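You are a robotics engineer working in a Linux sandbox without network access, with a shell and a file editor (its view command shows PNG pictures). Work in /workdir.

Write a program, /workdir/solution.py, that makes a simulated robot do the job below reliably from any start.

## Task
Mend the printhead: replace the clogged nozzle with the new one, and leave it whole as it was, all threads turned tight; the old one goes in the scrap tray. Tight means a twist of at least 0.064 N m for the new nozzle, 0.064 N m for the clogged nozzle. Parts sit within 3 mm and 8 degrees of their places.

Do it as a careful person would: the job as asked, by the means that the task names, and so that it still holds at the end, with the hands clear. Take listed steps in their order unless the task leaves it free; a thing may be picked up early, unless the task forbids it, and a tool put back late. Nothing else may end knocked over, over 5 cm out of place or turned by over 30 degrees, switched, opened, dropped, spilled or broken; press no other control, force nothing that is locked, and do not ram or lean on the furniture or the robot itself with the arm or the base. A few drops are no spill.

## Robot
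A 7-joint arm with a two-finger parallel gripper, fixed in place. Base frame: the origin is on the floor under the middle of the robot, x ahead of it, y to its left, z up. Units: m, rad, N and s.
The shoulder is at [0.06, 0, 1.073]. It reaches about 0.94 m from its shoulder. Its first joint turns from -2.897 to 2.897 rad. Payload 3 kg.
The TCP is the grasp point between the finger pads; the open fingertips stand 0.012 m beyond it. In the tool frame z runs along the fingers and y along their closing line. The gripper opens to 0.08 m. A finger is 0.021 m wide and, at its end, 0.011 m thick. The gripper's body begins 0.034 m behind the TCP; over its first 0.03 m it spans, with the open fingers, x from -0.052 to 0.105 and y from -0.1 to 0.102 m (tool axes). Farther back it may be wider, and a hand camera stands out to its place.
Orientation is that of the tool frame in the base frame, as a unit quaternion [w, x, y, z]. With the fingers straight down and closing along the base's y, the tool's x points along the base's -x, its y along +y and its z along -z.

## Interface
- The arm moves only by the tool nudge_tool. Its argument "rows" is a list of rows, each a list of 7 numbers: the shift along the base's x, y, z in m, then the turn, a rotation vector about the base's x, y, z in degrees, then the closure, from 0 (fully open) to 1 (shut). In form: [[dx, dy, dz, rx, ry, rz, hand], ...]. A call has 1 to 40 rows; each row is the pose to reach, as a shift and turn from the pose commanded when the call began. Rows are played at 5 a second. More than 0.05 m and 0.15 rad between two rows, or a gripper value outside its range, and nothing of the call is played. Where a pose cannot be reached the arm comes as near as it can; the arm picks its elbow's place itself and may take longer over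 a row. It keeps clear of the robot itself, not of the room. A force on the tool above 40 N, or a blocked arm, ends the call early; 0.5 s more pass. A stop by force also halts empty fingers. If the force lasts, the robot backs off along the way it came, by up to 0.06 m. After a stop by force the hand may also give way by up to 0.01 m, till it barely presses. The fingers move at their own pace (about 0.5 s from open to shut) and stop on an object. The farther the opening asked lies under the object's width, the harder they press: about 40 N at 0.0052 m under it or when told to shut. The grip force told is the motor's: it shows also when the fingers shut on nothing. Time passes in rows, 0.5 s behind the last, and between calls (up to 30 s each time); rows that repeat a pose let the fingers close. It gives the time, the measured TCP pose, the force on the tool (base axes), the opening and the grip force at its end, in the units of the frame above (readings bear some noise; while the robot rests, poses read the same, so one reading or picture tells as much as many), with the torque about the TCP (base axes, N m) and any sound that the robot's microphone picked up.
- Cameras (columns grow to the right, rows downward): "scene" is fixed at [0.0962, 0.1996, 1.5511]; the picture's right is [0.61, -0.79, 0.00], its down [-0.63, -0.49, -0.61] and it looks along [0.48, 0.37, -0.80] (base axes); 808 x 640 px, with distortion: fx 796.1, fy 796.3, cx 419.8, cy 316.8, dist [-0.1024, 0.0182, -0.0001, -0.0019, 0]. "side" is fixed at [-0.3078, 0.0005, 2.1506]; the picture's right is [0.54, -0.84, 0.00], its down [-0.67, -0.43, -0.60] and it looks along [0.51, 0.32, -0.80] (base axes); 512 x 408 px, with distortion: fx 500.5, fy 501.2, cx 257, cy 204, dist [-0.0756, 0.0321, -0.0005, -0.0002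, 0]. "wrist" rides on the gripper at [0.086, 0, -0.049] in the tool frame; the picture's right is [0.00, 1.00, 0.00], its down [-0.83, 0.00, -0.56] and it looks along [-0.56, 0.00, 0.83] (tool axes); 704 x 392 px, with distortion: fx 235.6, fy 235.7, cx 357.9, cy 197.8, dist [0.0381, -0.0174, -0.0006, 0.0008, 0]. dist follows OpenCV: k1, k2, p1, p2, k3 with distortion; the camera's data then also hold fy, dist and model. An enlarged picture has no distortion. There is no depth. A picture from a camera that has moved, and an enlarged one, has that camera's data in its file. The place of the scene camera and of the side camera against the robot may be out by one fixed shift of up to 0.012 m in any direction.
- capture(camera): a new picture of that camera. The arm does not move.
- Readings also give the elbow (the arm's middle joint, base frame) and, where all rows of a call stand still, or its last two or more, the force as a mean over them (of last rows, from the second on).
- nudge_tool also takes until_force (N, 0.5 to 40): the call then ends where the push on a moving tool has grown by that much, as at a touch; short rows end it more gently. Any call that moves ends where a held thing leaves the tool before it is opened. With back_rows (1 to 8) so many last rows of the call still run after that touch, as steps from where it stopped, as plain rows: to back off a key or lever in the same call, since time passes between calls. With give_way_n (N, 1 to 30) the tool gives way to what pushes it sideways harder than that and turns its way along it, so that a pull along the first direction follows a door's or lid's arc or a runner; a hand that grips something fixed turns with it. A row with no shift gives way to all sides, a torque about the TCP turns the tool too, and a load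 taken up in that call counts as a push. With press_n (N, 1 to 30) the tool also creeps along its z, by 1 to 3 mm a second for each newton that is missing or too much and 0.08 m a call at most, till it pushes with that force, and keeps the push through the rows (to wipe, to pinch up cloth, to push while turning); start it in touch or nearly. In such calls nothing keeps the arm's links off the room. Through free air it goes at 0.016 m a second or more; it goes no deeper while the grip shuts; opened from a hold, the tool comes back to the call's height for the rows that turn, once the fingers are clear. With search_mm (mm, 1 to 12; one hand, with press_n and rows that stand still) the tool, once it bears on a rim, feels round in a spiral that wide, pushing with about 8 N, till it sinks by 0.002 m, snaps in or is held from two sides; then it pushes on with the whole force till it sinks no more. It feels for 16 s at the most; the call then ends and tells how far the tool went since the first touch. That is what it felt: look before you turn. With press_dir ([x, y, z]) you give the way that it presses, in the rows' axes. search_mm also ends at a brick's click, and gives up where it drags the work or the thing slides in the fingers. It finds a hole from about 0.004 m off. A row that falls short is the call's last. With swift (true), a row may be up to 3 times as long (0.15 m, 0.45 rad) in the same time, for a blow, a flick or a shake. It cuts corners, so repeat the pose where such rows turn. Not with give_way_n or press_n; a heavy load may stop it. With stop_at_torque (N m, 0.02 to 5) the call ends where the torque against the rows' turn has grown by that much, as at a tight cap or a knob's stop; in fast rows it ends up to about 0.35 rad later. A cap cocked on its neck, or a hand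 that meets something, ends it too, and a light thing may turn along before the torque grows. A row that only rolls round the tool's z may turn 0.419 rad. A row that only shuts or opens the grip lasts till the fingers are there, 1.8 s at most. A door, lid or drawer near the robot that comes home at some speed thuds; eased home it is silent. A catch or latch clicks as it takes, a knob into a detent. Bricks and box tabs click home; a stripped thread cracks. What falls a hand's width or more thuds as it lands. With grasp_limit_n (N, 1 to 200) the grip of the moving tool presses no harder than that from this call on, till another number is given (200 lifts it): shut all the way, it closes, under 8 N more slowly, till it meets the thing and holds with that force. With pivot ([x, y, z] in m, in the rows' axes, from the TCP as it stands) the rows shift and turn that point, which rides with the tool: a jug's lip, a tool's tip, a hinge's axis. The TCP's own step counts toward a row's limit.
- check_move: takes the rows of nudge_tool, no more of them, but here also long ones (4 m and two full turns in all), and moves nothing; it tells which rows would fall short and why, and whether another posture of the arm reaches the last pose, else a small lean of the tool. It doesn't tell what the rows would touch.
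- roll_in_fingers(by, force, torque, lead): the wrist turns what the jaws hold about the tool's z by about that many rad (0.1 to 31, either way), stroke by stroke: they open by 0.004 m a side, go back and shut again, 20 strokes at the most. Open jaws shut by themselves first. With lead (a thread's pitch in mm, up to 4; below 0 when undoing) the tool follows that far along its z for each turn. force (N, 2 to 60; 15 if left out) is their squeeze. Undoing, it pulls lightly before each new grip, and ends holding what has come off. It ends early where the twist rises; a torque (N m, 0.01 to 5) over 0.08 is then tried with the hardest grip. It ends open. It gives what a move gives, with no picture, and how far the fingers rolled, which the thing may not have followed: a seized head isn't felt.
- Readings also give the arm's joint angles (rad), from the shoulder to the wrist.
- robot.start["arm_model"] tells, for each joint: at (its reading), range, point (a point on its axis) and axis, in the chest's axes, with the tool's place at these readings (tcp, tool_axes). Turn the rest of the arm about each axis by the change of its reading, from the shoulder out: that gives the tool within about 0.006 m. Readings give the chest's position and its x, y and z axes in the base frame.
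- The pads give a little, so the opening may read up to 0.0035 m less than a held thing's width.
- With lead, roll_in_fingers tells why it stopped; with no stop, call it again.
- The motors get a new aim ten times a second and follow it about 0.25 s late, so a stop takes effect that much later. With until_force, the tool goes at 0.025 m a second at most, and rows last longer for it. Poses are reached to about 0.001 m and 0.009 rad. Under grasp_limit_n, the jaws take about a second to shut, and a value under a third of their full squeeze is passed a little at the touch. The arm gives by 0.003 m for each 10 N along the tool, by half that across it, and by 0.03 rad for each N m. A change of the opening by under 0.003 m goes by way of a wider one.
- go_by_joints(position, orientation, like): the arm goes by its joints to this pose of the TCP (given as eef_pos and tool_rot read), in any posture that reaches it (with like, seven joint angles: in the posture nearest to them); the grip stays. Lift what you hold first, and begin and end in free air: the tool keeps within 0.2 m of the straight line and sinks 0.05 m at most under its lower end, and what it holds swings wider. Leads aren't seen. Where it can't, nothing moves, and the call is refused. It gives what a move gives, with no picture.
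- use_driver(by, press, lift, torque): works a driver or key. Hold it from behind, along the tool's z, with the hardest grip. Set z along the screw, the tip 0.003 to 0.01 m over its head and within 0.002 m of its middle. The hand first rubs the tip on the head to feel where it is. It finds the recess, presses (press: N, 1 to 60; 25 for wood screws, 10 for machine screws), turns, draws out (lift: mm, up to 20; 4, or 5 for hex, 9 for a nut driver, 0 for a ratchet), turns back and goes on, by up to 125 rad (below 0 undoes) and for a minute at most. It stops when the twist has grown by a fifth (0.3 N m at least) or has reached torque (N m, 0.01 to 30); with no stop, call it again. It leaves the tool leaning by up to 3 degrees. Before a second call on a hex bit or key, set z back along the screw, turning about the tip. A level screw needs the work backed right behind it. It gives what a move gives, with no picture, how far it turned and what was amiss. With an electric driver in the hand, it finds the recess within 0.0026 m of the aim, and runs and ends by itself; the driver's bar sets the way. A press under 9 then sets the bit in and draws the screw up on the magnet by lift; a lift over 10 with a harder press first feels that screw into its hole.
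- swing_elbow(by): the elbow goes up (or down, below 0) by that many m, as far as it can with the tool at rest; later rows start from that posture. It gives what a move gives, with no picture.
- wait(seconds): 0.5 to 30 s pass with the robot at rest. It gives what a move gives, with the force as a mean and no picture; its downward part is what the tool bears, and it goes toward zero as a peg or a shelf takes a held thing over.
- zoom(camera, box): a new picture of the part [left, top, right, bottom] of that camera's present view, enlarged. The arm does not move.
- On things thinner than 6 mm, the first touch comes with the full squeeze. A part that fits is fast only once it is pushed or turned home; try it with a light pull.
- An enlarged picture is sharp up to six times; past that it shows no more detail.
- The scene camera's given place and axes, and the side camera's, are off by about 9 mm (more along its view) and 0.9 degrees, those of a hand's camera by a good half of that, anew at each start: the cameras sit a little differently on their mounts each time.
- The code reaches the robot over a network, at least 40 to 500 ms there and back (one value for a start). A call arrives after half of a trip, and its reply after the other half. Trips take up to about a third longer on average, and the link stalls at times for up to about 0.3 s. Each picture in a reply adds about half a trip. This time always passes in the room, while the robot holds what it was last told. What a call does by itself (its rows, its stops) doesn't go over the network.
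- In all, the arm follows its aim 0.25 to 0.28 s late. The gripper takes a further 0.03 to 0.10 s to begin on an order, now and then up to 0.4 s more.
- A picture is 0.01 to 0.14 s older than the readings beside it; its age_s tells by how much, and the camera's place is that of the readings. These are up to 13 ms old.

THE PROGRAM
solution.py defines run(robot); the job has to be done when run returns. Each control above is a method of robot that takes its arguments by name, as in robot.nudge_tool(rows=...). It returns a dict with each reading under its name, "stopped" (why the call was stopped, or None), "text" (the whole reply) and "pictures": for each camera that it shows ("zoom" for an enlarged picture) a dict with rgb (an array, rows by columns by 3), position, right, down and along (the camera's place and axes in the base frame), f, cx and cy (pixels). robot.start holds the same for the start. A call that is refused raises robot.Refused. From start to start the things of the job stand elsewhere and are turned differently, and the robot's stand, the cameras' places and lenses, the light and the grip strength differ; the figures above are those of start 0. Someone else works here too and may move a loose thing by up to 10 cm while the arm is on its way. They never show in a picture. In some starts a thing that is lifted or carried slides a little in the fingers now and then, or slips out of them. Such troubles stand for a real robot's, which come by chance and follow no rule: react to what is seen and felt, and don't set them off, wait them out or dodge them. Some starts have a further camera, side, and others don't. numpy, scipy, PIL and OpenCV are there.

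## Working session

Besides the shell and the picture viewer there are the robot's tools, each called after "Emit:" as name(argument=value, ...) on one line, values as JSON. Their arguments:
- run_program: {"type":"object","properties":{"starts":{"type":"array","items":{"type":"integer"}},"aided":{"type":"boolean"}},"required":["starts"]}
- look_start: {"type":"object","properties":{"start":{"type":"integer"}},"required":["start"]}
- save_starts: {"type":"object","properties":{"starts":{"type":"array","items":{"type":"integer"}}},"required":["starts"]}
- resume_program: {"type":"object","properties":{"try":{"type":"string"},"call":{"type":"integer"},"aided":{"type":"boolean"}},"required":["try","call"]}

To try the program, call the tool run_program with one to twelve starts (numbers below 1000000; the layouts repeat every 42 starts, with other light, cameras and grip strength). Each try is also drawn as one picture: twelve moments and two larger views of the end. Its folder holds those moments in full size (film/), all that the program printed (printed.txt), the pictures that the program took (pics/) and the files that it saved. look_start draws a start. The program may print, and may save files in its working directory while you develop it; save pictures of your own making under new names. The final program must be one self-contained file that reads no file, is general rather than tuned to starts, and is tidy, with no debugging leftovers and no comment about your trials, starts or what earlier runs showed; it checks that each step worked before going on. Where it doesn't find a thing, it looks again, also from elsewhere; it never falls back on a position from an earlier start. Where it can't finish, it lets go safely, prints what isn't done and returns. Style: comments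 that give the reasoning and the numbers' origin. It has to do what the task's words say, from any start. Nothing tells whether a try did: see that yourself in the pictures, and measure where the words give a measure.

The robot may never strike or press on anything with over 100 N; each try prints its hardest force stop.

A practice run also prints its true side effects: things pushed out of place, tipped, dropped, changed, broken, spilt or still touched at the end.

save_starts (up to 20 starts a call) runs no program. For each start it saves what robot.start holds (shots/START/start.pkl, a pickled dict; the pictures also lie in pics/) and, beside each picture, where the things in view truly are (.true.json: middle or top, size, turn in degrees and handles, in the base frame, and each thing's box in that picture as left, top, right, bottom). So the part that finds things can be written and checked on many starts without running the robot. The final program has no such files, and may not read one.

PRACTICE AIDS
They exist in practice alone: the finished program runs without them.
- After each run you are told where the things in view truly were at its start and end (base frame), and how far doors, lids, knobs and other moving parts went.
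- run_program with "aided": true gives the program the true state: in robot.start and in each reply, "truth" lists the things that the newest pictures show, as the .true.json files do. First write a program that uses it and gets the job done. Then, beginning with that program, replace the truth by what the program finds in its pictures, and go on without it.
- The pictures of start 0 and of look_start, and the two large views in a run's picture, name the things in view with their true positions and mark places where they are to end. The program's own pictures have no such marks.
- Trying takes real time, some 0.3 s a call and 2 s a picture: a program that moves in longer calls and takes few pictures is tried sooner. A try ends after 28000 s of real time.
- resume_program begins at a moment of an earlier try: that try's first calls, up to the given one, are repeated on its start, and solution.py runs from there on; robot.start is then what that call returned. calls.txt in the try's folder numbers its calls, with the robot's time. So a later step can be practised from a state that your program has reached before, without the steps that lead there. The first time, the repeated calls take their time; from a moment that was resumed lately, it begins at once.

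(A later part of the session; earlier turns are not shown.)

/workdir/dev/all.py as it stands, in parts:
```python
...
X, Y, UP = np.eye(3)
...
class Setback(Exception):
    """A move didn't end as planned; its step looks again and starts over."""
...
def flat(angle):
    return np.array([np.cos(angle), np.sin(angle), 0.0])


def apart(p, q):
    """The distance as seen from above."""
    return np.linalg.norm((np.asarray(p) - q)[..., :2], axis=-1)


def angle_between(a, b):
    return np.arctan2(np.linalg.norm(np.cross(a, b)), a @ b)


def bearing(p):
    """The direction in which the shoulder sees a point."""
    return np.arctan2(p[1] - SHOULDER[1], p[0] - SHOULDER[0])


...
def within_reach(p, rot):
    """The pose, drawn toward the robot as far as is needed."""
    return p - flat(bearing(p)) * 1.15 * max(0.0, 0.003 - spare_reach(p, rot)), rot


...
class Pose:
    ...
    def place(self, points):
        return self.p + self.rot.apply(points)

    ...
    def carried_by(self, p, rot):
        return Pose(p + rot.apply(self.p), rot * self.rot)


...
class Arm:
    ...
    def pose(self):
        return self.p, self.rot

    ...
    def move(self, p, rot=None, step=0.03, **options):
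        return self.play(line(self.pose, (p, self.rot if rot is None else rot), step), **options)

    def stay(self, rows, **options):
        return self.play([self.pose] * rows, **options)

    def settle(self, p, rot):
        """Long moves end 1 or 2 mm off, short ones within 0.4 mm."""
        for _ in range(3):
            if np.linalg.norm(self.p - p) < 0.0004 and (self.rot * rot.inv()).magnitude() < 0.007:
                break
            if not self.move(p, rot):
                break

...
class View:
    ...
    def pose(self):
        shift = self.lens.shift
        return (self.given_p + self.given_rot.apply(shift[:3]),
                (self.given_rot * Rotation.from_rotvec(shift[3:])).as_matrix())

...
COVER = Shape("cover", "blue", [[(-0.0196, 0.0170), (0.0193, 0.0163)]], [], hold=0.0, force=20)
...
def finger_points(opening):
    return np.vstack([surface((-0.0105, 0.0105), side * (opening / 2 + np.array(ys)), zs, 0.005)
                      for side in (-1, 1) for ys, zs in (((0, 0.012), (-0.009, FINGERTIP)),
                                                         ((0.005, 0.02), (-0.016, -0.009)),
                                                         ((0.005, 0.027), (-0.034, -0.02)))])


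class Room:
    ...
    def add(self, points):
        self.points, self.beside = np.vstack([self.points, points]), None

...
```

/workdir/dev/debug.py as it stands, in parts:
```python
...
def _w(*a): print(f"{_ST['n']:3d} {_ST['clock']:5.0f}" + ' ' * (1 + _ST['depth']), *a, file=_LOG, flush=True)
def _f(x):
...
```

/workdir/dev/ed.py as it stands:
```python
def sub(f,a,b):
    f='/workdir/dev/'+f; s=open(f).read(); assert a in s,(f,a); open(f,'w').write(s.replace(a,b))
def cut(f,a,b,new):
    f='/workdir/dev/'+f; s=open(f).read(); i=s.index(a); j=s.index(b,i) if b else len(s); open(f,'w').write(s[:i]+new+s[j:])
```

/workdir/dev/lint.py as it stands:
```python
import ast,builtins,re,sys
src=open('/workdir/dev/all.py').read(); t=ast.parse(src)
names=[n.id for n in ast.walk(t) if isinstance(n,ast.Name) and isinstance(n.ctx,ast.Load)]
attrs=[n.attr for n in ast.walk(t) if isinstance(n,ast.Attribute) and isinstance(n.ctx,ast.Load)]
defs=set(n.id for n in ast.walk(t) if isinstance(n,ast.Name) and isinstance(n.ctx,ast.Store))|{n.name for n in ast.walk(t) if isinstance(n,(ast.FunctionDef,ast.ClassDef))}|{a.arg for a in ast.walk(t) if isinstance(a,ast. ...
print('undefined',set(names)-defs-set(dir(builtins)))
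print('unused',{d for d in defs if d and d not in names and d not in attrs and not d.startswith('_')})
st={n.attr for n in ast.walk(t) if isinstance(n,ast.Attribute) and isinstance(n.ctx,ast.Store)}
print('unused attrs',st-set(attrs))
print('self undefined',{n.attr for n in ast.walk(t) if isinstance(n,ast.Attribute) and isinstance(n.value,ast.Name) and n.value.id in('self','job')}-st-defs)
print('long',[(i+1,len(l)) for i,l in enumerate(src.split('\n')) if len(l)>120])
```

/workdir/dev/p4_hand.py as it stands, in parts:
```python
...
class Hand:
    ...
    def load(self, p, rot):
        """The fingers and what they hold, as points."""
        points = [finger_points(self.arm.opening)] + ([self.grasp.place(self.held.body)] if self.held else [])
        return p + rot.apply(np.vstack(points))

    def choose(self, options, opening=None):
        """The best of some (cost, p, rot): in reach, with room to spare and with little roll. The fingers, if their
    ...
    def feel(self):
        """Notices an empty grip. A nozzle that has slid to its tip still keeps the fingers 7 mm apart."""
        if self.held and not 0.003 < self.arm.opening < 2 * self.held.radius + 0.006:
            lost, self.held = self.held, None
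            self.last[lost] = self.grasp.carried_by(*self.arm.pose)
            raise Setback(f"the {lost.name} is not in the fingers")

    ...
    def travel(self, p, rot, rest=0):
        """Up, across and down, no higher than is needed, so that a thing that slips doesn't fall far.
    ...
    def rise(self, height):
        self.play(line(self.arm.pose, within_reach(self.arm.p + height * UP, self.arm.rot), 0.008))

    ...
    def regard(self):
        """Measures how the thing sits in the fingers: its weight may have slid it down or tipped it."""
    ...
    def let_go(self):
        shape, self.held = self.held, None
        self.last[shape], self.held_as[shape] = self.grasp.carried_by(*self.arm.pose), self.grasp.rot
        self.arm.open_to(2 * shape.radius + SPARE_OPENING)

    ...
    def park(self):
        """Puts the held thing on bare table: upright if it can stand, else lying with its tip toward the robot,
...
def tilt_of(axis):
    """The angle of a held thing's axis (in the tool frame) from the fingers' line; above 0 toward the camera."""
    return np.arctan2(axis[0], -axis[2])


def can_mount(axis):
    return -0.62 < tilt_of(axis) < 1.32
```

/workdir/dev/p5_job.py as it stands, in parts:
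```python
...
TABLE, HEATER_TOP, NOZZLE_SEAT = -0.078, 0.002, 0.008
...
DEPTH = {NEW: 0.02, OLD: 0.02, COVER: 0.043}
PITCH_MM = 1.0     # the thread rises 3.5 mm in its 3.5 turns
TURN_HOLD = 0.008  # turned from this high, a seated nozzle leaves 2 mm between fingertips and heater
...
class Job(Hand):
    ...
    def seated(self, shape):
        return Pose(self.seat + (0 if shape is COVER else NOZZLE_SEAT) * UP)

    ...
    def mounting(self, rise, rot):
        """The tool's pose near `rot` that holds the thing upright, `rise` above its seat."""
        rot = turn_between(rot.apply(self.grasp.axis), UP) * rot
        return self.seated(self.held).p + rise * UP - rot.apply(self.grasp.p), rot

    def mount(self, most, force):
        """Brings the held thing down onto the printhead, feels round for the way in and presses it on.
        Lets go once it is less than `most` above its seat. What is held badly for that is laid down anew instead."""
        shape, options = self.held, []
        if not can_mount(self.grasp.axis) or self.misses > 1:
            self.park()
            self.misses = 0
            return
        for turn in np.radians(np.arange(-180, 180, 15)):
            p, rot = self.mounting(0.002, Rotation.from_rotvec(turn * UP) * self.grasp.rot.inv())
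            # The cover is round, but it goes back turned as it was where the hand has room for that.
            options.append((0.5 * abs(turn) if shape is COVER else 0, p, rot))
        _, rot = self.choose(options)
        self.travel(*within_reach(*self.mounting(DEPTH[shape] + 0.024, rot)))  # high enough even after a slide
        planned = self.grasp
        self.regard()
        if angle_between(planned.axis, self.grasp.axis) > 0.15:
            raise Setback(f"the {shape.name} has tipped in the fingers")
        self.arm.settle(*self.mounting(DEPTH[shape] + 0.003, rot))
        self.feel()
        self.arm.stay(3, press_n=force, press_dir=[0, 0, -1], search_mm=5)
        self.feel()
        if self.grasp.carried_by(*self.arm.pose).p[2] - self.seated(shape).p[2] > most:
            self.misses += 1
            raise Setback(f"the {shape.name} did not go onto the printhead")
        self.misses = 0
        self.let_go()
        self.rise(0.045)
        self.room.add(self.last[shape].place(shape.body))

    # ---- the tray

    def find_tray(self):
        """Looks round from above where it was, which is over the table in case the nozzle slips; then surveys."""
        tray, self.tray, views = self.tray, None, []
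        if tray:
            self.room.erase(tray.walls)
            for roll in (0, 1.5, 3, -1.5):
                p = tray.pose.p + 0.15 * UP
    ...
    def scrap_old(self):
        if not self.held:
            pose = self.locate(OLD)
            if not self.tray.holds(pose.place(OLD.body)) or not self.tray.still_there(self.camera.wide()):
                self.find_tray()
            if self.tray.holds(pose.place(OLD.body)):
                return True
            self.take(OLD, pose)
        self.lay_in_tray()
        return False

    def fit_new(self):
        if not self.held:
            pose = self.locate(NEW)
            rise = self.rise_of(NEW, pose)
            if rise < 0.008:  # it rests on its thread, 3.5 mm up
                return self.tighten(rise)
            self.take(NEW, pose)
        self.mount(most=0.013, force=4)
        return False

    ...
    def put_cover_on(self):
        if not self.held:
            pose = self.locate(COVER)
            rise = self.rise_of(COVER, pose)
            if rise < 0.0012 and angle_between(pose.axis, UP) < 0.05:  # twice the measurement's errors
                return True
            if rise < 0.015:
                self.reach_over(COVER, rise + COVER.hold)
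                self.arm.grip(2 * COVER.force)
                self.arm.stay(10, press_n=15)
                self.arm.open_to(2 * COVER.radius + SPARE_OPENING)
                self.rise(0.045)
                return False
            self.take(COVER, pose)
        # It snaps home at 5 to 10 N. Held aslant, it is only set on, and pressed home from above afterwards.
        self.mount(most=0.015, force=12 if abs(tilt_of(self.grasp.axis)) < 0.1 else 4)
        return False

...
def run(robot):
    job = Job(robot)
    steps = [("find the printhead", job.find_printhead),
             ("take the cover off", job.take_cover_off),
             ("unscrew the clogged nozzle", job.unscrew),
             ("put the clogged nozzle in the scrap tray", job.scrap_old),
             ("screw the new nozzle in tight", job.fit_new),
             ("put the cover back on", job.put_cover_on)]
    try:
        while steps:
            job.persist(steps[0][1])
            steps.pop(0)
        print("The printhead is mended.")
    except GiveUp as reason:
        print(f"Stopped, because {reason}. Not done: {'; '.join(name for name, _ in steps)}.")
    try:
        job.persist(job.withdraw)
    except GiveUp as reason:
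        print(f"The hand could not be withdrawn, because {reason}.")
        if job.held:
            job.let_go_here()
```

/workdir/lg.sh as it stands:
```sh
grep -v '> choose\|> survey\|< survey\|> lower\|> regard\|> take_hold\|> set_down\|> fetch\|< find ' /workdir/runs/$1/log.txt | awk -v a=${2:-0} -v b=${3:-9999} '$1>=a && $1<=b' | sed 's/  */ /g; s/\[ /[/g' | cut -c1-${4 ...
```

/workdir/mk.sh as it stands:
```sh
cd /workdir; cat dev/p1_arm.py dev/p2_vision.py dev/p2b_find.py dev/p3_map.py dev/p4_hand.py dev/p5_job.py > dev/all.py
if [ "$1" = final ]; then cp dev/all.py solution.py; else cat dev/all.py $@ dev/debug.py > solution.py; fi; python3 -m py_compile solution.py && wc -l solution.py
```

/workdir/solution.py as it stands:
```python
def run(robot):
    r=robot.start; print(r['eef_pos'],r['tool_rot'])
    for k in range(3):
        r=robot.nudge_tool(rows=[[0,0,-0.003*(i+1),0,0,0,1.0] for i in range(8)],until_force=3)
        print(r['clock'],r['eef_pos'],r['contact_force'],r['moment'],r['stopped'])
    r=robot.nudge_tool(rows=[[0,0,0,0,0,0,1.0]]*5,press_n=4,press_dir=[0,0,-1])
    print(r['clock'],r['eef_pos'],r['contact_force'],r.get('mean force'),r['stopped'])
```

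```bash
cd /workdir && python3 - <<'E'
exec(open('dev/ed.py').read())
cut('p5_job.py','    def mount(self, most, force):','    # ---- the tray','''    def held_rise(self):
        self.feel()
        return self.grasp.carried_by(*self.arm.pose).p[2] - self.seated(self.held).p[2]

    def mount(self):
        """Brings the held thing down onto the printhead and lets go. If it is held badly for that, or has failed
        to go on twice, it is laid down instead, to be measured and picked up anew."""
        shape, options = self.held, []
        if not can_mount(self.grasp.axis) or self.misses > 1:
            self.park()
            self.misses = 0
            return
        for turn in np.radians(np.arange(-180, 180, 15)):
            p, rot = self.mounting(0.002, Rotation.from_rotvec(turn * UP) * self.grasp.rot.inv())
            # The cover is round, but it goes back turned as it was where the hand has room for that.
            options.append((0.5 * abs(turn) if shape is COVER else 0, p, rot))
        _, rot = self.choose(options)
        self.travel(*within_reach(*self.mounting(DEPTH[shape] + 0.024, rot)))  # high enough even after a slide
        planned = self.grasp
        self.regard()
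        if angle_between(planned.axis, self.grasp.axis) > 0.15:
            raise Setback(f"the {shape.name} has tipped in the fingers")
        self.arm.settle(*self.mounting(DEPTH[shape] + 0.003, rot))
        p, rot = self.mounting(0, rot)
        if shape is not COVER:  # the fingers stop 1.5 mm over the heater, and the nozzle drops the rest of the way
            p[2] = max(p[2], self.seat[2] + HEATER_TOP + 0.0015 - rot.apply(finger_points(0))[:, 2].min())
        self.feel()
        self.arm.move(p, rot, step=0.003, until_force=6)  # enough for the chamfer to guide it
        if self.held_rise() > GUIDED:  # it bears on a rim, so it feels round for the way in
            self.arm.stay(3, press_n=4, press_dir=[0, 0, -1], search_mm=5)
        if self.held_rise() > GUIDED:
            self.misses += 1
            raise Setback(f"the {shape.name} did not go onto the printhead")
        if shape is COVER and abs(tilt_of(self.grasp.axis)) < 0.1:  # held aslant, it is pressed home afterwards
            self.arm.stay(8, press_n=SNAP, press_dir=[0, 0, -1])
        self.misses = 0
        self.let_go()
        self.rise(0.045)
        self.room.add(self.last[shape].place(shape.body))

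''')
sub('p5_job.py','self.mount(most=0.013, force=4)','self.mount()')
cut('p5_job.py','        # It snaps home at 5 to 10 N.','        return False','        self.mount()\n')
sub('p5_job.py','if rise < 0.015:','if rise < GUIDED:')
sub('p5_job.py','press_n=15)','press_n=SNAP)')
sub('p5_job.py','PITCH_MM = 1.0 ','''GUIDED = 0.014     # this near its seat, a thing is 6 mm or more into its guide, and can be let go
SNAP = 14          # the cover snaps home at 5 to 10 N
PITCH_MM = 1.0 ''')
E
cat > dev/harness.py <<'E'

# ---- development only: drops a held thing on purpose, to practise the recoveries
import json as _js, os as _os
_PLAN = _js.load(open('/workdir/dev/plan.json')) if False else PLAN
def _drop(job, where, height, turn=0.0):
    p = where.copy(); p[2] = height
    if apart(p, job.arm.p) > 0.04: job.travel(*within_reach(np.append(p[:2], max(height, job.arm.p[2])), job.arm.rot))
    job.arm.move(*within_reach(p, job.arm.rot), step=0.01)
    if turn: job.arm.move(job.arm.p, job.arm.rot * Rotation.from_rotvec(turn * Y))
    job.arm.closure = 0.2; job.arm.stay(3); job.arm.closure = 1.0; job.arm.stay(3)
    _w('HARNESS dropped', job.held.name, _f(job.arm.p)); job.feel()
_regard = Job.regard
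def _r(self):
    _regard(self)
    key = (self.held.name.split()[0], _CNT.get(self.held.name, 0)); _CNT[self.held.name] = key[1] + 1
    for name, nth, ref, out, side, up, turn in _SCEN[0]:
        if (name, nth) == key:
            base = {'seat': self.seat, 'tray': self.tray.pose.p if self.tray else self.seat, 'here': self.arm.p}[ref]
            b = bearing(self.seat)
            _drop(self, base + out * flat(b) + side * flat(b + np.pi / 2), self.arm.p[2] + up, turn)
Job.regard = _r
_CNT, _SCEN = {}, [[]]
_run0 = run
def run(robot):
    _CNT.clear()
    new = [t['centre'] for t in robot.start['truth'] if t['name'] == 'new nozzle'][0]
    _SCEN[0] = min(_PLAN, key=lambda s: np.linalg.norm(np.subtract(s[0], new[:2])))[1]
    print(_SCEN[0]); _run0(robot)
E
cat > dev/plan.py <<'E'
import sys,json,glob
def new(n):
    for f in glob.glob(f'/workdir/shots/{n}/**/*.true.json',recursive=True):
        d=json.load(open(f)); d=d if isinstance(d,list) else next(v for v in d.values() if isinstance(v,list))
        for t in d:
            if t['name']=='new nozzle': return t['centre'][:2]
P=eval(sys.argv[1]); open('/workdir/dev/plan_.py','w').write('PLAN = '+repr([(new(n),s) for n,s in P.items()])+'\n')
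E
sed -i 's/^_PLAN = .*/_PLAN = PLAN/; /^import json as _js/d' dev/harness.py
python3 dev/plan.py "{7:[('cover',0,'seat',-0.009,0.003,0,0),('new',1,'seat',-0.012,0.01,0,0)], 8:[('clogged',0,'seat',0.0,0.008,0,0),('cover',2,'here',0,0,0,0.6)], 12:[('cover',0,'tray',0.0,0.0,-0.03,0),('new',0,'tray',0.02,0.02,0.0,0)], 24:[('clogged',0,'seat',-0.06,0.0,0,0),('cover',3,'seat',0.004,0.012,0,0)]}"; cat dev/plan_.py; sh mk.sh dev/plan_.py dev/harness.py; python3 dev/lint.py
```

```text
PLAN = [([0.432, 0.487], [('cover', 0, 'seat', -0.009, 0.003, 0, 0), ('new', 1, 'seat', -0.012, 0.01, 0, 0)]), ([0.317, 0.508], [('clogged', 0, 'seat', 0.0, 0.008, 0, 0), ('cover', 2, 'here', 0, 0, 0, 0.6)]), ([0.322, 0.418], [('cover', 0, 'tray', 0.0, 0.0, -0.03, 0), ('new', 0, 'tray', 0.02, 0.02, 0.0, 0)]), ([0.4, 0.512], [('clogged', 0, 'seat', -0.06, 0.0, 0, 0), ('cover', 3, 'seat', 0.004, 0.012, 0, 0)])]
1594 solution.py
undefined set()
unused {'run'}
unused attrs set()
self undefined set()
long [(789, 125), (803, 129), (1097, 122), (1110, 126)]
```

Emit:
run_program(starts=[7,8,12,24], aided=true)

```text
start 7: the program ran to its end; ended at 740 s after 387 calls; force stops 0; side effects: none; picture: runs/027_start7/film.png
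truly, at the start (base frame, m): new nozzle middle [0.432, 0.487, 0.76], turned 177.0 degrees; heater cover middle [0.53, 0.456, 0.818], turned 0.0 degrees; scrap tray top [0.514, 0.371, 0.744], turned -173.0 degrees
truly, at the end (base frame, m): new nozzle middle [0.433, 0.438, 0.748], turned 141.0 degrees; heater cover middle [0.346, 0.502, 0.76], turned 44.0 degrees; clogged nozzle middle [0.512, 0.363, 0.752], turned 156.0 degrees; scrap tray top [0.515, 0.371, 0.744], turned -173.0 degrees; nozzle block middle [0.387, 0.384, 0.753], turned 12.0 degrees; scrap tray middle [0.515, 0.371, 0.751], turned -173.0 degrees; long finger link middle [0.217, 0.424, 0.795], turned to 85.0 degrees (shut 0.0, open 95.0); ring finger tip middle [0.164, 0.448, 0.852], turned to 0.0 degrees (shut 0.0, open 95.0); long finger tip middle [0.219, 0.399, 0.777], turned to 85.0 degrees (shut 0.0, open 95.0); printed long finger middle [0.217, 0.447, 0.78], turned 0.0 degrees; ring finger link middle [0.169, 0.448, 0.814], turned to 0.0 degrees (shut 0.0, open 95.0); printed ring finger middle [0.171, 0.448, 0.78], turned 0.0 degrees; thumb tip middle [0.125, 0.448, 0.82], turned to 0.0 degrees (shut 0.0, open 95.0); printed thumb middle [0.125, 0.448, 0.78], turned 0.0 degrees; leaflet middle [0.555, 0.663, 0.873], turned -11.0 degrees; finger holder middle [0.125, 0.456, 0.758], turned 0.0 degrees
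truly, parts that move: ring finger tip turns from 0 (shut) to 95 (open) degrees: 0 at the start, 0 to 0 on the way, 0 at the end; long finger link turns from 0 (shut) to 95 (open) degrees: 85 at the start, 85 to 85 on the way, 85 at the end; long finger tip turns from 0 (shut) to 95 (open) degrees: 85 at the start, 85 to 85 on the way, 85 at the end; ring finger link turns from 0 (shut) to 95 (open) degrees: 0 at the start, 0 to 0 on the way, 0 at the end; thumb tip turns from 0 (shut) to 95 (open) degrees: 0 at the start, 0 to 0 on the way, 0 at the end; index finger tip turns from 0 (shut) to 95 (open) degrees: 0 at the start, 0 to 0 on the way, 0 at the end; index finger link turns from 0 (shut) to 95 (open) degrees: 0 at the start, 0 to 0 on the way, 0 at the end
[('cover', 0, 'seat', -0.009, 0.003, 0, 0), ('new', 1, 'seat', -0.012, 0.01, 0, 0)]
Trying again: the cover is not in the fingers.
Trying again: the new nozzle is not in the fingers.
Trying again: the new nozzle is no longer where it was seen.
Trying again: the arm was stopped: row 12 (row 12: joint 1, 7 at its end (1 is at the shoulder); short by 0.002 m and 0.07 rad).
Trying again: the arm was stopped: row 12 (row 12: joint 1, 7 at its end (1 is at the shoulder); short by 0.001 m and 0.07 rad).
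Trying again: the arm was stopped: row 12 (row 12: joint 1, 7 at its end (1 is at the shoulder); short by 0.001 m and 0.07 rad).
Trying again: the arm was stopped: row 12 (row 12: joint 1, 7 at its end (1 is at the shoulder); short by 0.001 m and 0.07 rad).
Trying again: the arm was stopped: row 12 (row 12: joint 1, 7 at its end (1 is at the shoulder); short by 0.001 m and 0.07 rad).
Trying again: the arm was stopped: row 12 (row 12: joint 1, 7 at its end (1 is at the shoulder); short by 0.001 m and 0.07 rad).
Trying again: the arm was stopped: row 12 (row 12: joint 1, 7 at its end (1 is at the shoulder); short by 0.001 m and 0.07 rad).
Trying again: the arm was stopped: row 12 (row 12: joint 1, 7 at its end (1 is at the shoulder); short by 0.001 m and 0.07 rad).
Trying again: the arm was stopped: row 12 (row 12: joint 1, 7 at its end (1 is at the shoulder); short by 0.001 m and 0.052 rad).
Stopped, because it did not work in 12 attempts. Not done: screw the new nozzle in tight; put the cover back on.

start 8: the program ran to its end; ended at 523 s after 224 calls; force stops 0; side effects: none; picture: runs/027_start8/film.png
truly, at the start (base frame, m): new nozzle middle [0.317, 0.508, 0.76], turned 74.0 degrees; heater cover middle [0.43, 0.506, 0.818], turned 0.0 degrees; scrap tray top [0.433, 0.607, 0.744], turned 44.0 degrees; nozzle block middle [0.418, 0.414, 0.753], turned 7.0 degrees; long finger link middle [0.117, 0.474, 0.795], turned to 85.0 degrees (shut 0.0, open 95.0); ring finger tip middle [0.064, 0.498, 0.852], turned to 0.0 degrees (shut 0.0, open 95.0); long finger tip middle [0.119, 0.449, 0.777], turned to 85.0 degrees (shut 0.0, open 95.0); printed long finger middle [0.117, 0.497, 0.78], turned 0.0 degrees; ring finger link middle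 [0.068, 0.498, 0.814], turned to 0.0 degrees (shut 0.0, open 95.0)
truly, at the end (base frame, m): new nozzle middle [0.43, 0.506, 0.821], turned 91.0 degrees; heater cover middle [0.43, 0.506, 0.818], turned -36.0 degrees; clogged nozzle middle [0.428, 0.639, 0.756], turned -174.0 degrees; scrap tray top [0.433, 0.607, 0.744], turned 44.0 degrees; nozzle block middle [0.418, 0.414, 0.753], turned 7.0 degrees; long finger link middle [0.117, 0.474, 0.795], turned to 85.0 degrees (shut 0.0, open 95.0); long finger tip middle [0.119, 0.449, 0.777], turned to 85.0 degrees (shut 0.0, open 95.0); ring finger tip middle [0.064, 0.498, 0.852], turned to 0.0 degrees (shut 0.0, open 95.0); printed long finger middle [0.117, 0.497, 0.78], turned 0.0 degrees; ring finger link middle [0.068, 0.498, 0.814], turned to 0.0 degrees (shut 0.0, open 95.0); scrap tray middle [0.433, 0.607, 0.751], turned 44.0 degrees; printed ring finger middle [0.071, 0.498, 0.78], turned 0.0 degrees; thumb tip middle [0.025, 0.498, 0.82], turned to 0.0 degrees (shut 0.0, open 95.0); index finger tip middle [-0.009, 0.498, 0.85], turned to 0.0 degrees (shut 0.0, open 95.0); printed thumb middle [0.025, 0.498, 0.78], turned 0.0 degrees; index finger link middle [-0.017, 0.498, 0.814], turned to 0.0 degrees (shut 0.0, open 95.0)
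truly, parts that move: long finger link turns from 0 (shut) to 95 (open) degrees: 85 at the start, 85 to 85 on the way, 85 at the end; ring finger tip turns from 0 (shut) to 95 (open) degrees: 0 at the start, 0 to 0 on the way, 0 at the end; long finger tip turns from 0 (shut) to 95 (open) degrees: 85 at the start, 85 to 85 on the way, 85 at the end; ring finger link turns from 0 (shut) to 95 (open) degrees: 0 at the start, 0 to 0 on the way, 0 at the end; thumb tip turns from 0 (shut) to 95 (open) degrees: 0 at the start, 0 to 0 on the way, 0 at the end; index finger tip turns from 0 (shut) to 95 (open) degrees: 0 at the start, 0 to 0 on the way, 0 at the end; index finger link turns from 0 (shut) to 95 (open) degrees: 0 at the start, 0 to 0 on the way, 0 at the end
[('clogged', 0, 'seat', 0.0, 0.008, 0, 0), ('cover', 2, 'here', 0, 0, 0, 0.6)]
Trying again: the cover is not in the fingers.
The printhead is mended.

start 12: the program ran to its end; ended at 352 s after 160 calls; force stops 0; side effects: none; picture: runs/027_start12/film.png
truly, at the start (base frame, m): new nozzle middle [0.322, 0.418, 0.76], turned -76.0 degrees; heater cover middle [0.43, 0.556, 0.818], turned 0.0 degrees; clogged nozzle middle [0.43, 0.556, 0.821], turned 0.0 degrees; scrap tray top [0.348, 0.653, 0.744], turned 56.0 degrees; nozzle block middle [0.407, 0.463, 0.753], turned 19.0 degrees
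truly, at the end (base frame, m): new nozzle middle [0.322, 0.418, 0.76], turned -76.0 degrees; heater cover middle [0.348, 0.654, 0.764], turned 0.0 degrees; clogged nozzle middle [0.261, 0.506, 0.748], turned -71.0 degrees; scrap tray top [0.348, 0.653, 0.744], turned 56.0 degrees; nozzle block middle [0.407, 0.463, 0.753], turned 19.0 degrees; long finger link middle [0.117, 0.524, 0.795], turned to 85.0 degrees (shut 0.0, open 95.0); long finger tip middle [0.119, 0.499, 0.777], turned to 85.0 degrees (shut 0.0, open 95.0); ring finger tip middle [0.064, 0.548, 0.852], turned to 0.0 degrees (shut 0.0, open 95.0); printed long finger middle [0.117, 0.547, 0.78], turned 0.0 degrees; ring finger link middle [0.069, 0.548, 0.814], turned to 0.0 degrees (shut 0.0, open 95.0); scrap tray middle [0.348, 0.653, 0.751], turned 56.0 degrees; printed ring finger middle [0.071, 0.548, 0.78], turned 0.0 degrees; thumb tip middle [0.025, 0.548, 0.82], turned to 0.0 degrees (shut 0.0, open 95.0); index finger tip middle [-0.009, 0.548, 0.85], turned to 0.0 degrees (shut 0.0, open 95.0); printed thumb middle [0.025, 0.548, 0.78], turned 0.0 degrees; index finger link middle [-0.017, 0.548, 0.814], turned to 0.0 degrees (shut 0.0, open 95.0)
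truly, parts that move: long finger link turns from 0 (shut) to 95 (open) degrees: 85 at the start, 85 to 85 on the way, 85 at the end; long finger tip turns from 0 (shut) to 95 (open) degrees: 85 at the start, 85 to 85 on the way, 85 at the end; ring finger tip turns from 0 (shut) to 95 (open) degrees: 0 at the start, 0 to 0 on the way, 0 at the end; ring finger link turns from 0 (shut) to 95 (open) degrees: 0 at the start, 0 to 0 on the way, 0 at the end; thumb tip turns from 0 (shut) to 95 (open) degrees: 0 at the start, 0 to 0 on the way, 0 at the end; index finger tip turns from 0 (shut) to 95 (open) degrees: 0 at the start, 0 to 0 on the way, 0 at the end; index finger link turns from 0 (shut) to 95 (open) degrees: 0 at the start, 0 to 0 on the way, 0 at the end
[('cover', 0, 'tray', 0.0, 0.0, -0.03, 0), ('new', 0, 'tray', 0.02, 0.02, 0.0, 0)]
Trying again: the cover is not in the fingers.
Stopped, because it did not work in 12 attempts. Not done: put the clogged nozzle in the scrap tray; screw the new nozzle in tight; put the cover back on.

start 24: the program ran to its end; ended at 592 s after 260 calls; force stops 0; side effects: none; picture: runs/027_start24/film.png
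truly, at the start (base frame, m): new nozzle middle [0.4, 0.512, 0.76], turned -166.0 degrees; heater cover middle [0.53, 0.506, 0.818], turned 0.0 degrees; clogged nozzle middle [0.53, 0.506, 0.821], turned 0.0 degrees; scrap tray top [0.392, 0.64, 0.744], turned 9.0 degrees; index finger tip middle [0.091, 0.498, 0.85], turned to 0.0 degrees (shut 0.0, open 95.0); ring finger tip middle [0.164, 0.498, 0.852], turned to 0.0 degrees (shut 0.0, open 95.0); index finger link middle [0.083, 0.498, 0.814], turned to 0.0 degrees (shut 0.0, open 95.0); thumb tip middle [0.125, 0.498, 0.82], turned to 0.0 degrees (shut 0.0, open 95.0); little finger link middle [0.033, 0.48, 0.795], turned to 85.0 degrees (shut 0.0, open 95.0); ring finger link middle [0.169, 0.498, 0.814], turned to 0.0 degrees (shut 0.0, open 95.0); printed little finger middle [0.033, 0.497, 0.78], turned 0.0 degrees; printed index finger middle [0.079, 0.498, 0.78], turned 0.0 degrees; little finger tip middle [0.035, 0.461, 0.782], turned to 85.0 degrees (shut 0.0, open 95.0); printed thumb middle [0.125, 0.498, 0.78], turned 0.0 degrees; printed ring finger middle [0.171, 0.498, 0.78], turned 0.0 degrees; finger holder middle [0.125, 0.506, 0.758], turned 0.0 degrees
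truly, at the end (base frame, m): new nozzle middle [0.53, 0.506, 0.821], turned -135.0 degrees; heater cover middle [0.53, 0.506, 0.818], turned -11.0 degrees; clogged nozzle middle [0.395, 0.643, 0.752], turned -7.0 degrees; scrap tray top [0.393, 0.641, 0.744], turned 9.0 degrees; nozzle block middle [0.398, 0.431, 0.753], turned 0.0 degrees; long finger link middle [0.217, 0.474, 0.795], turned to 85.0 degrees (shut 0.0, open 95.0); ring finger tip middle [0.164, 0.498, 0.852], turned to 0.0 degrees (shut 0.0, open 95.0); long finger tip middle [0.219, 0.449, 0.777], turned to 85.0 degrees (shut 0.0, open 95.0); printed long finger middle [0.217, 0.497, 0.78], turned 0.0 degrees; ring finger link middle [0.169, 0.498, 0.814], turned to 0.0 degrees (shut 0.0, open 95.0); printed ring finger middle [0.171, 0.498, 0.78], turned 0.0 degrees; thumb tip middle [0.125, 0.498, 0.82], turned to 0.0 degrees (shut 0.0, open 95.0); scrap tray middle [0.393, 0.641, 0.751], turned 9.0 degrees; index finger tip middle [0.091, 0.498, 0.85], turned to 0.0 degrees (shut 0.0, open 95.0); printed thumb middle [0.125, 0.498, 0.78], turned 0.0 degrees; index finger link middle [0.083, 0.498, 0.814], turned to 0.0 degrees (shut 0.0, open 95.0)
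truly, parts that move: index finger tip turns from 0 (shut) to 95 (open) degrees: 0 at the start, 0 to 0 on the way, 0 at the end; ring finger tip turns from 0 (shut) to 95 (open) degrees: 0 at the start, 0 to 0 on the way, 0 at the end; index finger link turns from 0 (shut) to 95 (open) degrees: 0 at the start, 0 to 0 on the way, 0 at the end; thumb tip turns from 0 (shut) to 95 (open) degrees: 0 at the start, 0 to 0 on the way, 0 at the end; little finger link turns from 0 (shut) to 95 (open) degrees: 85 at the start, 85 to 85 on the way, 85 at the end; ring finger link turns from 0 (shut) to 95 (open) degrees: 0 at the start, 0 to 0 on the way, 0 at the end; little finger tip turns from 0 (shut) to 95 (open) degrees: 85 at the start, 85 to 85 on the way, 85 at the end; long finger link turns from 0 (shut) to 95 (open) degrees: 85 at the start, 85 to 85 on the way, 85 at the end
[('clogged', 0, 'seat', -0.06, 0.0, 0, 0), ('cover', 3, 'seat', 0.004, 0.012, 0, 0)]
Trying again: the clogged nozzle is not in the fingers.
Trying again: the cover is not in the fingers.
The printhead is mended.
```

```bash
cd /workdir && grep -n "HARNESS" runs/027_*/log.txt | cut -c1-110; n=$(grep "HARNESS dropped new" runs/027_start7/log.txt | awk '{print $1}'); sh lg.sh 027_start7 $n $((n+95)) 200 | grep -v "truth\|> locate\|> find\|< locate\|! fit_new\|> fit_new" | head -48
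```

```text
runs/027_start12/log.txt:23: 38    68     HARNESS dropped cover [348.7 653.8 841.3]
runs/027_start24/log.txt:51: 57   175     HARNESS dropped clogged nozzle [489.6 461.2 864. ]
runs/027_start24/log.txt:196:207   513     HARNESS dropped cover [523.6 516.2 885.8]
runs/027_start7/log.txt:23: 37    66     HARNESS dropped cover [522.  452.4 875.4]
runs/027_start7/log.txt:165:170   354     HARNESS dropped new nozzle [513.8 453.8 875.3]
runs/027_start8/log.txt:49: 60   173     HARNESS dropped clogged nozzle [423.2 511.3 864.1]
runs/027_start8/log.txt:158:177   450    HARNESS dropped cover [558.7 427.3 810.2]
170 354 HARNESS dropped new nozzle [513.8 453.8 875.3]
170 354 ! regard Setback('the new nozzle is not in the fingers')
170 354 ! mount Setback('the new nozzle is not in the fingers')
172 357 . nudge {'until_force': 15} -> [0.5142, 0.4532, 0.916] F [0.3, -0.2, 0.5] op 0.0342 | 
177 363 fit new nozzle 2 P([530. 455.7 826.5] ax[0. 0. 1.]) 0.0
187 373 > inspect new nozzle [523. 411.1 773.5]
193 392 fit new nozzle 3 P([515.7 416.4 778.1] ax[0.947 -0.251 -0.2 ]) 0.0
193 392 fit new nozzle 3 P([528.7 415.2 776.4] ax[-0.811 -0.56 0.168]) 0.0
193 392 fit new nozzle 3 P([527.8 416.4 776.1] ax[-0.239 -0.614 0.752]) 0.0
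193 392 > inspect new nozzle [363.9 485.5 750.3]
199 405 fit new nozzle 3 P([364.5 487.9 749.1] ax[-0.735 -0.678 0.024]) 0.77
199 405 fit new nozzle 3 P([364.6 487.9 749.1] ax[-0.735 -0.678 0.028]) 0.76
199 405 fit new nozzle 3 P([364.4 487.6 748.5] ax[0.112 -0.029 0.993]) 0.33
199 405 < inspect P([364.5 487.9 749.1] ax[-0.735 -0.678 0.024])
199 405 > pick new nozzle P([364.5 487.9 749.1] ax[-0.735 -0.678 0.024])
200 405 < choose ([363.3 486.8 756.4], z[0.25 0.23 -0.94]x[-0.69 -0.64 -0.34])
202 415 ~ new nozzle [0.369, 0.492, 0.748] -> [0.394, 0.471, 0.748] tilt 90
203 416 ~ new nozzle [0.394, 0.471, 0.748] -> [0.426, 0.444, 0.748] tilt 90
204 416 ~ new nozzle [0.426, 0.444, 0.748] -> [0.433, 0.438, 0.748] tilt 90
206 417 fit new nozzle 1 P([364.5 487.9 749.1] ax[-0.735 -0.678 0.024]) 0.0
206 417 ! pick Setback('the new nozzle is no longer where it was seen')
208 420 . nudge {'until_force': 15} -> [0.3629, 0.486, 0.8247] F [-0.4, -0.6, 0.3] op 0.0801 | 
209 422 . swing {'by': 0.4} -> [0.3634, 0.4861, 0.8247] F [0.4, -0.3, -0.3] op 0.0801 | row 1 [1.553, 0.515, -0.421, 2.295, 0.658, 0.068, -0.182]
219 432 > inspect new nozzle [429.8 433.2 748. ]
224 450 . nudge {} -> [0.4304, 0.4315, 0.8555] F [0.9, 0.1, -0.1] op 0.0801 | row 12 (row 12: joint 1, 7 at its end (1 is at the shoulder); short by 0.002 m and 0.07 ra 
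224 450 ! inspect Setback('the arm was stopped: row 12 (row 12: joint 1, 7 at its end (1 is at the shoulder); short by 0.002 m and 0.07 rad)')
224 450 ! find Setback('the arm was stopped: row 12 (row 12: joint 1, 7 at its end (1 is at the shoulder); short by 0.002 m and 0.07 rad)')
224 450 ! locate Setback('the arm was stopped: row 12 (row 12: joint 1, 7 at its end (1 is at the shoulder); short by 0.002 m and 0.07 rad)')
226 453 . nudge {'until_force': 15} -> [0.4301, 0.4313, 0.8964] F [0.4, 0.0, -0.3] op 0.0801 | 
227 454 . swing {'by': 0.4} -> [0.4302, 0.4312, 0.8963] F [0.2, -0.1, 0.3] op 0.0801 | row 1 [2.855, -0.798, -1.911, 2.082, -0.935, 0.988, 1.979]
237 465 > inspect new nozzle [430. 433.1 747.4]
242 481 . nudge {} -> [0.4302, 0.4329, 0.8566] F [-0.5, 1.0, 0.2] op 0.0801 | row 12 (row 12: joint 1, 7 at its end (1 is at the shoulder); short by 0.001 m and 0.07 ra 
242 481 ! inspect Setback('the arm was stopped: row 12 (row 12: joint 1, 7 at its end (1 is at the shoulder); short by 0.001 m and 0.07 rad)')
242 481 ! find Setback('the arm was stopped: row 12 (row 12: joint 1, 7 at its end (1 is at the shoulder); short by 0.001 m and 0.07 rad)')
242 481 ! locate Setback('the arm was stopped: row 12 (row 12: joint 1, 7 at its end (1 is at the shoulder); short by 0.001 m and 0.07 rad)')
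244 484 . nudge {'until_force': 15} -> [0.4298, 0.4323, 0.896] F [0.1, -0.1, -0.9] op 0.0801 | 
245 485 . swing {'by': 0.4} -> [0.4297, 0.4325, 0.8962] F [-0.5, 0.7, 0.0] op 0.0801 | row 1 [2.859, -0.798, -1.913, 2.082, -0.937, 0.983, 1.981]
255 496 > inspect new nozzle [429.8 433.2 748. ]
260 513 . nudge {} -> [0.4303, 0.4327, 0.8567] F [-0.4, 0.5, 0.8] op 0.0801 | row 12 (row 12: joint 1, 7 at its end (1 is at the shoulder); short by 0.001 m and 0.07 ra 
260 513 ! inspect Setback('the arm was stopped: row 12 (row 12: joint 1, 7 at its end (1 is at the shoulder); short by 0.001 m and 0.07 rad)')
260 513 ! find Setback('the arm was stopped: row 12 (row 12: joint 1, 7 at its end (1 is at the shoulder); short by 0.001 m and 0.07 rad)')
260 513 ! locate Setback('the arm was stopped: row 12 (row 12: joint 1, 7 at its end (1 is at the shoulder); short by 0.001 m and 0.07 rad)')
262 516 . nudge {'until_force': 15} -> [0.4301, 0.4328, 0.8966] F [-0.7, -0.1, 0.7] op 0.0801 | 
263 517 . swing {'by': 0.4} -> [0.4301, 0.433, 0.8964] F [-0.3, 0.5, 0.0] op 0.0801 | row 1 [2.859, -0.806, -1.906, 2.077, -0.949, 0.998, 1.986]
```

```bash
cd /workdir && sh lg.sh 027_start12 70 175 150 | grep -v "truth\|> locate\|< locate" | head -32; echo; sh lg.sh 027_start8 56 90 150 | grep -v "truth\|> locate\|< locate\|fit " | head -20
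```

```text
 71 200 . swing {'by': 0.4} -> [0.4301, 0.5561, 0.8647] F [-0.3, -0.9, -0.2] op 0.0146 | row 1 [0.745, 0.637, 0.271, 1.728, -0.225, 0.813, -2.613]
 72 200 grasp P([0. -0. 7.9] ax[-0.002 0.01 -1. ]) tilt -0.1 world P([430.1 556.1 856.8] ax[0.004 -0.003 1. ]) ([0.43, 0.556, 0.85], 'tilt', 0, 'yaw',
 72 200 < unscrew True
 72 200 > scrap_old
 73 200 < choose ([350.1 649. 775.1], z[0.22 -0.45 -0.87]x[0.38 -0.78 0.5 ])
 74 208 ~ clogged nozzle [0.43, 0.556, 0.85] -> [0.354, 0.642, 0.818] tilt 30
 75 208 grasp P([0. -0. 7.9] ax[-0.002 0.01 -1. ]) tilt -0.1 world P([352. 644.5 823.4] ax[-0.234 0.448 0.863]) ([0.354, 0.642, 0.818], 'tilt', 30, 'y
 76 208 > find_tray
 77 212 ~ clogged nozzle [0.354, 0.642, 0.818] -> [0.348, 0.654, 0.875] tilt 0
 78 212 < scrap_old False
 78 212 > scrap_old
 79 212 < choose ([352.2 650.6 775.1], z[0.22 -0.45 -0.87]x[0.38 -0.78 0.5 ])
 80 217 ~ clogged nozzle [0.348, 0.654, 0.875] -> [0.355, 0.645, 0.818] tilt 30
 81 217 grasp P([0. -0. 7.9] ax[-0.002 0.01 -1. ]) tilt -0.1 world P([353.5 647.4 823.8] ax[-0.233 0.445 0.865]) ([0.355, 0.644, 0.818], 'tilt', 30, '
 82 217 > find_tray
 83 221 ~ clogged nozzle [0.355, 0.644, 0.818] -> [0.349, 0.656, 0.876] tilt 0
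 84 221 < scrap_old False
 84 221 > scrap_old
 85 221 < choose ([352. 650.3 775.1], z[0.22 -0.45 -0.87]x[0.38 -0.78 0.5 ])
 86 226 ~ clogged nozzle [0.349, 0.656, 0.876] -> [0.356, 0.643, 0.818] tilt 30
 87 226 grasp P([0. -0. 7.9] ax[-0.002 0.01 -1. ]) tilt -0.1 world P([354.1 646.1 823.8] ax[-0.23 0.444 0.866]) ([0.355, 0.643, 0.818], 'tilt', 30, 'y
 88 226 > find_tray
 89 230 ~ clogged nozzle [0.355, 0.643, 0.818] -> [0.349, 0.657, 0.876] tilt 0
 90 230 < scrap_old False
 90 230 > scrap_old
 91 230 < choose ([352.2 650.6 775.1], z[0.22 -0.45 -0.87]x[0.38 -0.78 0.5 ])
 92 235 ~ clogged nozzle [0.349, 0.657, 0.876] -> [0.354, 0.643, 0.818] tilt 30
 93 235 grasp P([0. -0. 7.9] ax[-0.002 0.01 -1. ]) tilt -0.1 world P([352.7 646.4 823.4] ax[-0.232 0.442 0.866]) ([0.354, 0.643, 0.818], 'tilt', 30, '
 94 235 > find_tray
 95 239 ~ clogged nozzle [0.354, 0.643, 0.818] -> [0.352, 0.656, 0.876] tilt 0
 96 239 < scrap_old False
 96 239 > scrap_old

 56 167 . swing {'by': 0.4} -> [0.4302, 0.5058, 0.8647] F [0.5, 0.4, -0.4] op 0.0148 | row 1 [0.764, 0.518, 0.185, 1.916, -0.161, 0.723, -2.651]
 57 167 ~ clogged nozzle [0.43, 0.506, 0.821] -> [0.43, 0.505, 0.852] tilt 1
 58 168 ~ clogged nozzle [0.43, 0.505, 0.852] -> [0.423, 0.51, 0.851] tilt 1
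 59 170 ~ clogged nozzle [0.423, 0.51, 0.851] -> [0.423, 0.511, 0.84] tilt 0
 60 173 HARNESS dropped clogged nozzle [423.2 511.3 864.1]
 60 173 grasp P([-0. 0. 7.9] ax[0.004 0.01 -1. ]) tilt 0.2 world P([423.3 511.2 856.2] ax[-0.002 0.007 1. ]) ([0.423, 0.51, 0.841], 'tilt', 1, 'yaw', 
 60 173 < unscrew True
 60 173 > scrap_old
 61 173 < choose ([436.6 602.1 774.7], z[0.23 -0.44 -0.87]x[0.4 -0.77 0.5 ])
 62 180 ~ clogged nozzle [0.423, 0.51, 0.841] -> [0.442, 0.593, 0.809] tilt 30
 63 180 grasp P([-9.1 -0. 23.5] ax[0.004 0.01 -1. ]) tilt 0.2 world P([439.1 599. 805.5] ax[-0.252 0.432 0.866]) ([0.442, 0.592, 0.809], 'tilt', 30, '
 65 182 ~ clogged nozzle [0.442, 0.592, 0.809] -> [0.441, 0.591, 0.767] tilt 30
 65 182 . nudge {'until_force': 2.5} -> [0.4357, 0.6007, 0.788] F [0.8, -0.4, -0.5] op 0.0061 | 
 66 184 ~ clogged nozzle [0.441, 0.591, 0.767] -> [0.428, 0.639, 0.756] tilt 115
 67 185 < scrap_old False
 67 185 > scrap_old
 67 185 > find clogged nozzle
 77 196 > inspect clogged nozzle [422.1 626.3 772. ]
 83 213 < inspect P([427.1 633.6 754.8] ax[-0.061 -0.905 -0.42 ])
 84 213 < scrap_old True
```

```bash
cd /workdir && cat > solution.py <<'E'
import numpy as np
def run(robot):
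    r=robot.start; print(r['eef_pos'],r['tool_rot'],r['joint angles'])
    p=np.array(r['eef_pos']); b=np.arctan2(p[1],p[0]-0.06); q=np.array([0.06+0.42*np.cos(b),0.42*np.sin(b),1.16])
    up=np.array([0,0,1.16-p[2]])
    r=robot.nudge_tool(rows=[[*(up*(i+1)/10),0,0,0,0] for i in range(10)]+[[*(up+(q-p-up)*(i+1)/6),0,0,0,0] for i in range(6)])
    print(r['clock'],r['eef_pos'],r['joint angles'],r['stopped'])
    yaw=b+np.pi
    r=robot.go_by_joints(position=q.tolist(),orientation=[0,float(np.cos(yaw/2)),float(np.sin(yaw/2)),0],like=[float(b),-0.3,0,2.2,0,1.0,0])
    print(r['text'])
E
grep -h "swing\|roll_" runs/02[2-4]*/log.txt | grep swing | sed 's/.*row 1//' | awk '{print $1,$2,$3,$5}' | tr '\n' ' '
```

```text
[0.562, 0.812, 0.272, -0.239, [0.696, 0.644, 0.328, -0.274, [0.562, 0.977, 0.412, -0.398, [0.588, 0.595, 0.197, -0.147, [0.75, 0.513, 0.199, -0.164, [0.503, 0.726, 0.382, -0.323, [0.963, 0.742, 0.077, -0.082, [0.688, 0.876, 0.382, -0.353, [0.658, 0.824, 0.284, -0.265, [0.756, 0.642, 0.262, -0.216, [0.482, 0.829, 0.384, -0.354, [0.637, 0.386, 0.515, -0.314, [0.473, 0.731, 0.419, -0.363, [0.552, 0.817, 0.29, -0.251, [0.695, 0.867, 0.375, -0.354, [0.482, 0.819, 0.255, -0.222, 
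```

Emit:
resume_program(try="027_start7", call=227)

```text
start 7: the program ran to its end; ended at 464 s after 2 calls; force stops 0; side effects: none; picture: runs/028_start7/film.png
truly, at the start (base frame, m): new nozzle middle [0.432, 0.487, 0.76], turned 177.0 degrees; heater cover middle [0.53, 0.456, 0.818], turned 0.0 degrees; scrap tray top [0.514, 0.371, 0.744], turned -173.0 degrees
truly, at the end (base frame, m): new nozzle middle [0.376, 0.493, 0.748], turned 139.0 degrees; heater cover middle [0.347, 0.501, 0.76], turned 49.0 degrees; clogged nozzle middle [0.513, 0.364, 0.752], turned 157.0 degrees; scrap tray top [0.514, 0.366, 0.744], turned -171.0 degrees; ring finger tip middle [0.164, 0.448, 0.852], turned to 0.0 degrees (shut 0.0, open 95.0); long finger link middle [0.217, 0.424, 0.795], turned to 85.0 degrees (shut 0.0, open 95.0); ring finger link middle [0.169, 0.448, 0.814], turned to 0.0 degrees (shut 0.0, open 95.0); long finger tip middle [0.219, 0.399, 0.777], turned to 85.0 degrees (shut 0.0, open 95.0); printed long finger middle [0.217, 0.447, 0.78], turned 0.0 degrees; index finger tip middle [0.091, 0.448, 0.85], turned to 0.0 degrees (shut 0.0, open 95.0); nozzle block middle [0.387, 0.384, 0.753], turned 12.0 degrees; thumb tip middle [0.125, 0.448, 0.82], turned to 0.0 degrees (shut 0.0, open 95.0); printed ring finger middle [0.171, 0.448, 0.78], turned 0.0 degrees; index finger link middle [0.083, 0.448, 0.814], turned to 0.0 degrees (shut 0.0, open 95.0); printed thumb middle [0.125, 0.448, 0.78], turned 0.0 degrees
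truly, parts that move: ring finger tip turns from 0 (shut) to 95 (open) degrees: 0 at the start, 0 to 0 on the way, 0 at the end; long finger link turns from 0 (shut) to 95 (open) degrees: 85 at the start, 85 to 85 on the way, 85 at the end; long finger tip turns from 0 (shut) to 95 (open) degrees: 85 at the start, 85 to 85 on the way, 85 at the end; ring finger link turns from 0 (shut) to 95 (open) degrees: 0 at the start, 0 to 0 on the way, 0 at the end; thumb tip turns from 0 (shut) to 95 (open) degrees: 0 at the start, 0 to 0 on the way, 0 at the end; index finger tip turns from 0 (shut) to 95 (open) degrees: 0 at the start, 0 to 0 on the way, 0 at the end; index finger link turns from 0 (shut) to 95 (open) degrees: 0 at the start, 0 to 0 on the way, 0 at the end
[0.4291, 0.4327, 0.8945] [-0.002, 0.351, 0.936, -0.001] [0.916, 0.312, -0.052, 2.147, 0.028, 0.686, 1.562]
461.3 [0.3329, 0.3191, 1.1596] [0.911, -0.44, -0.042, 2.292, -0.016, 1.293, 1.595] None
clock: 464.2
eef_pos: [0.3327, 0.3195, 1.1601]
tool_rot: [0.002, -0.419, 0.908, 0.0]
contact_force: [1.0, 0.2, -0.7]
moment: [0.0, -0.01, 0.01]
opening: 0.0801
grip_force: 0.0
joint angles: [0.864, -0.443, 0.002, 2.295, -0.002, 1.286, 0.002]
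elbow: [0.0195, -0.0453, 1.3918]
chest position: [0.0, 0.0002, 1.0729]
chest axes: [[1.0, 0.0, 0.0], [0.0, 1.0, 0.0], [0.0, 0.0, 1.0]]
```

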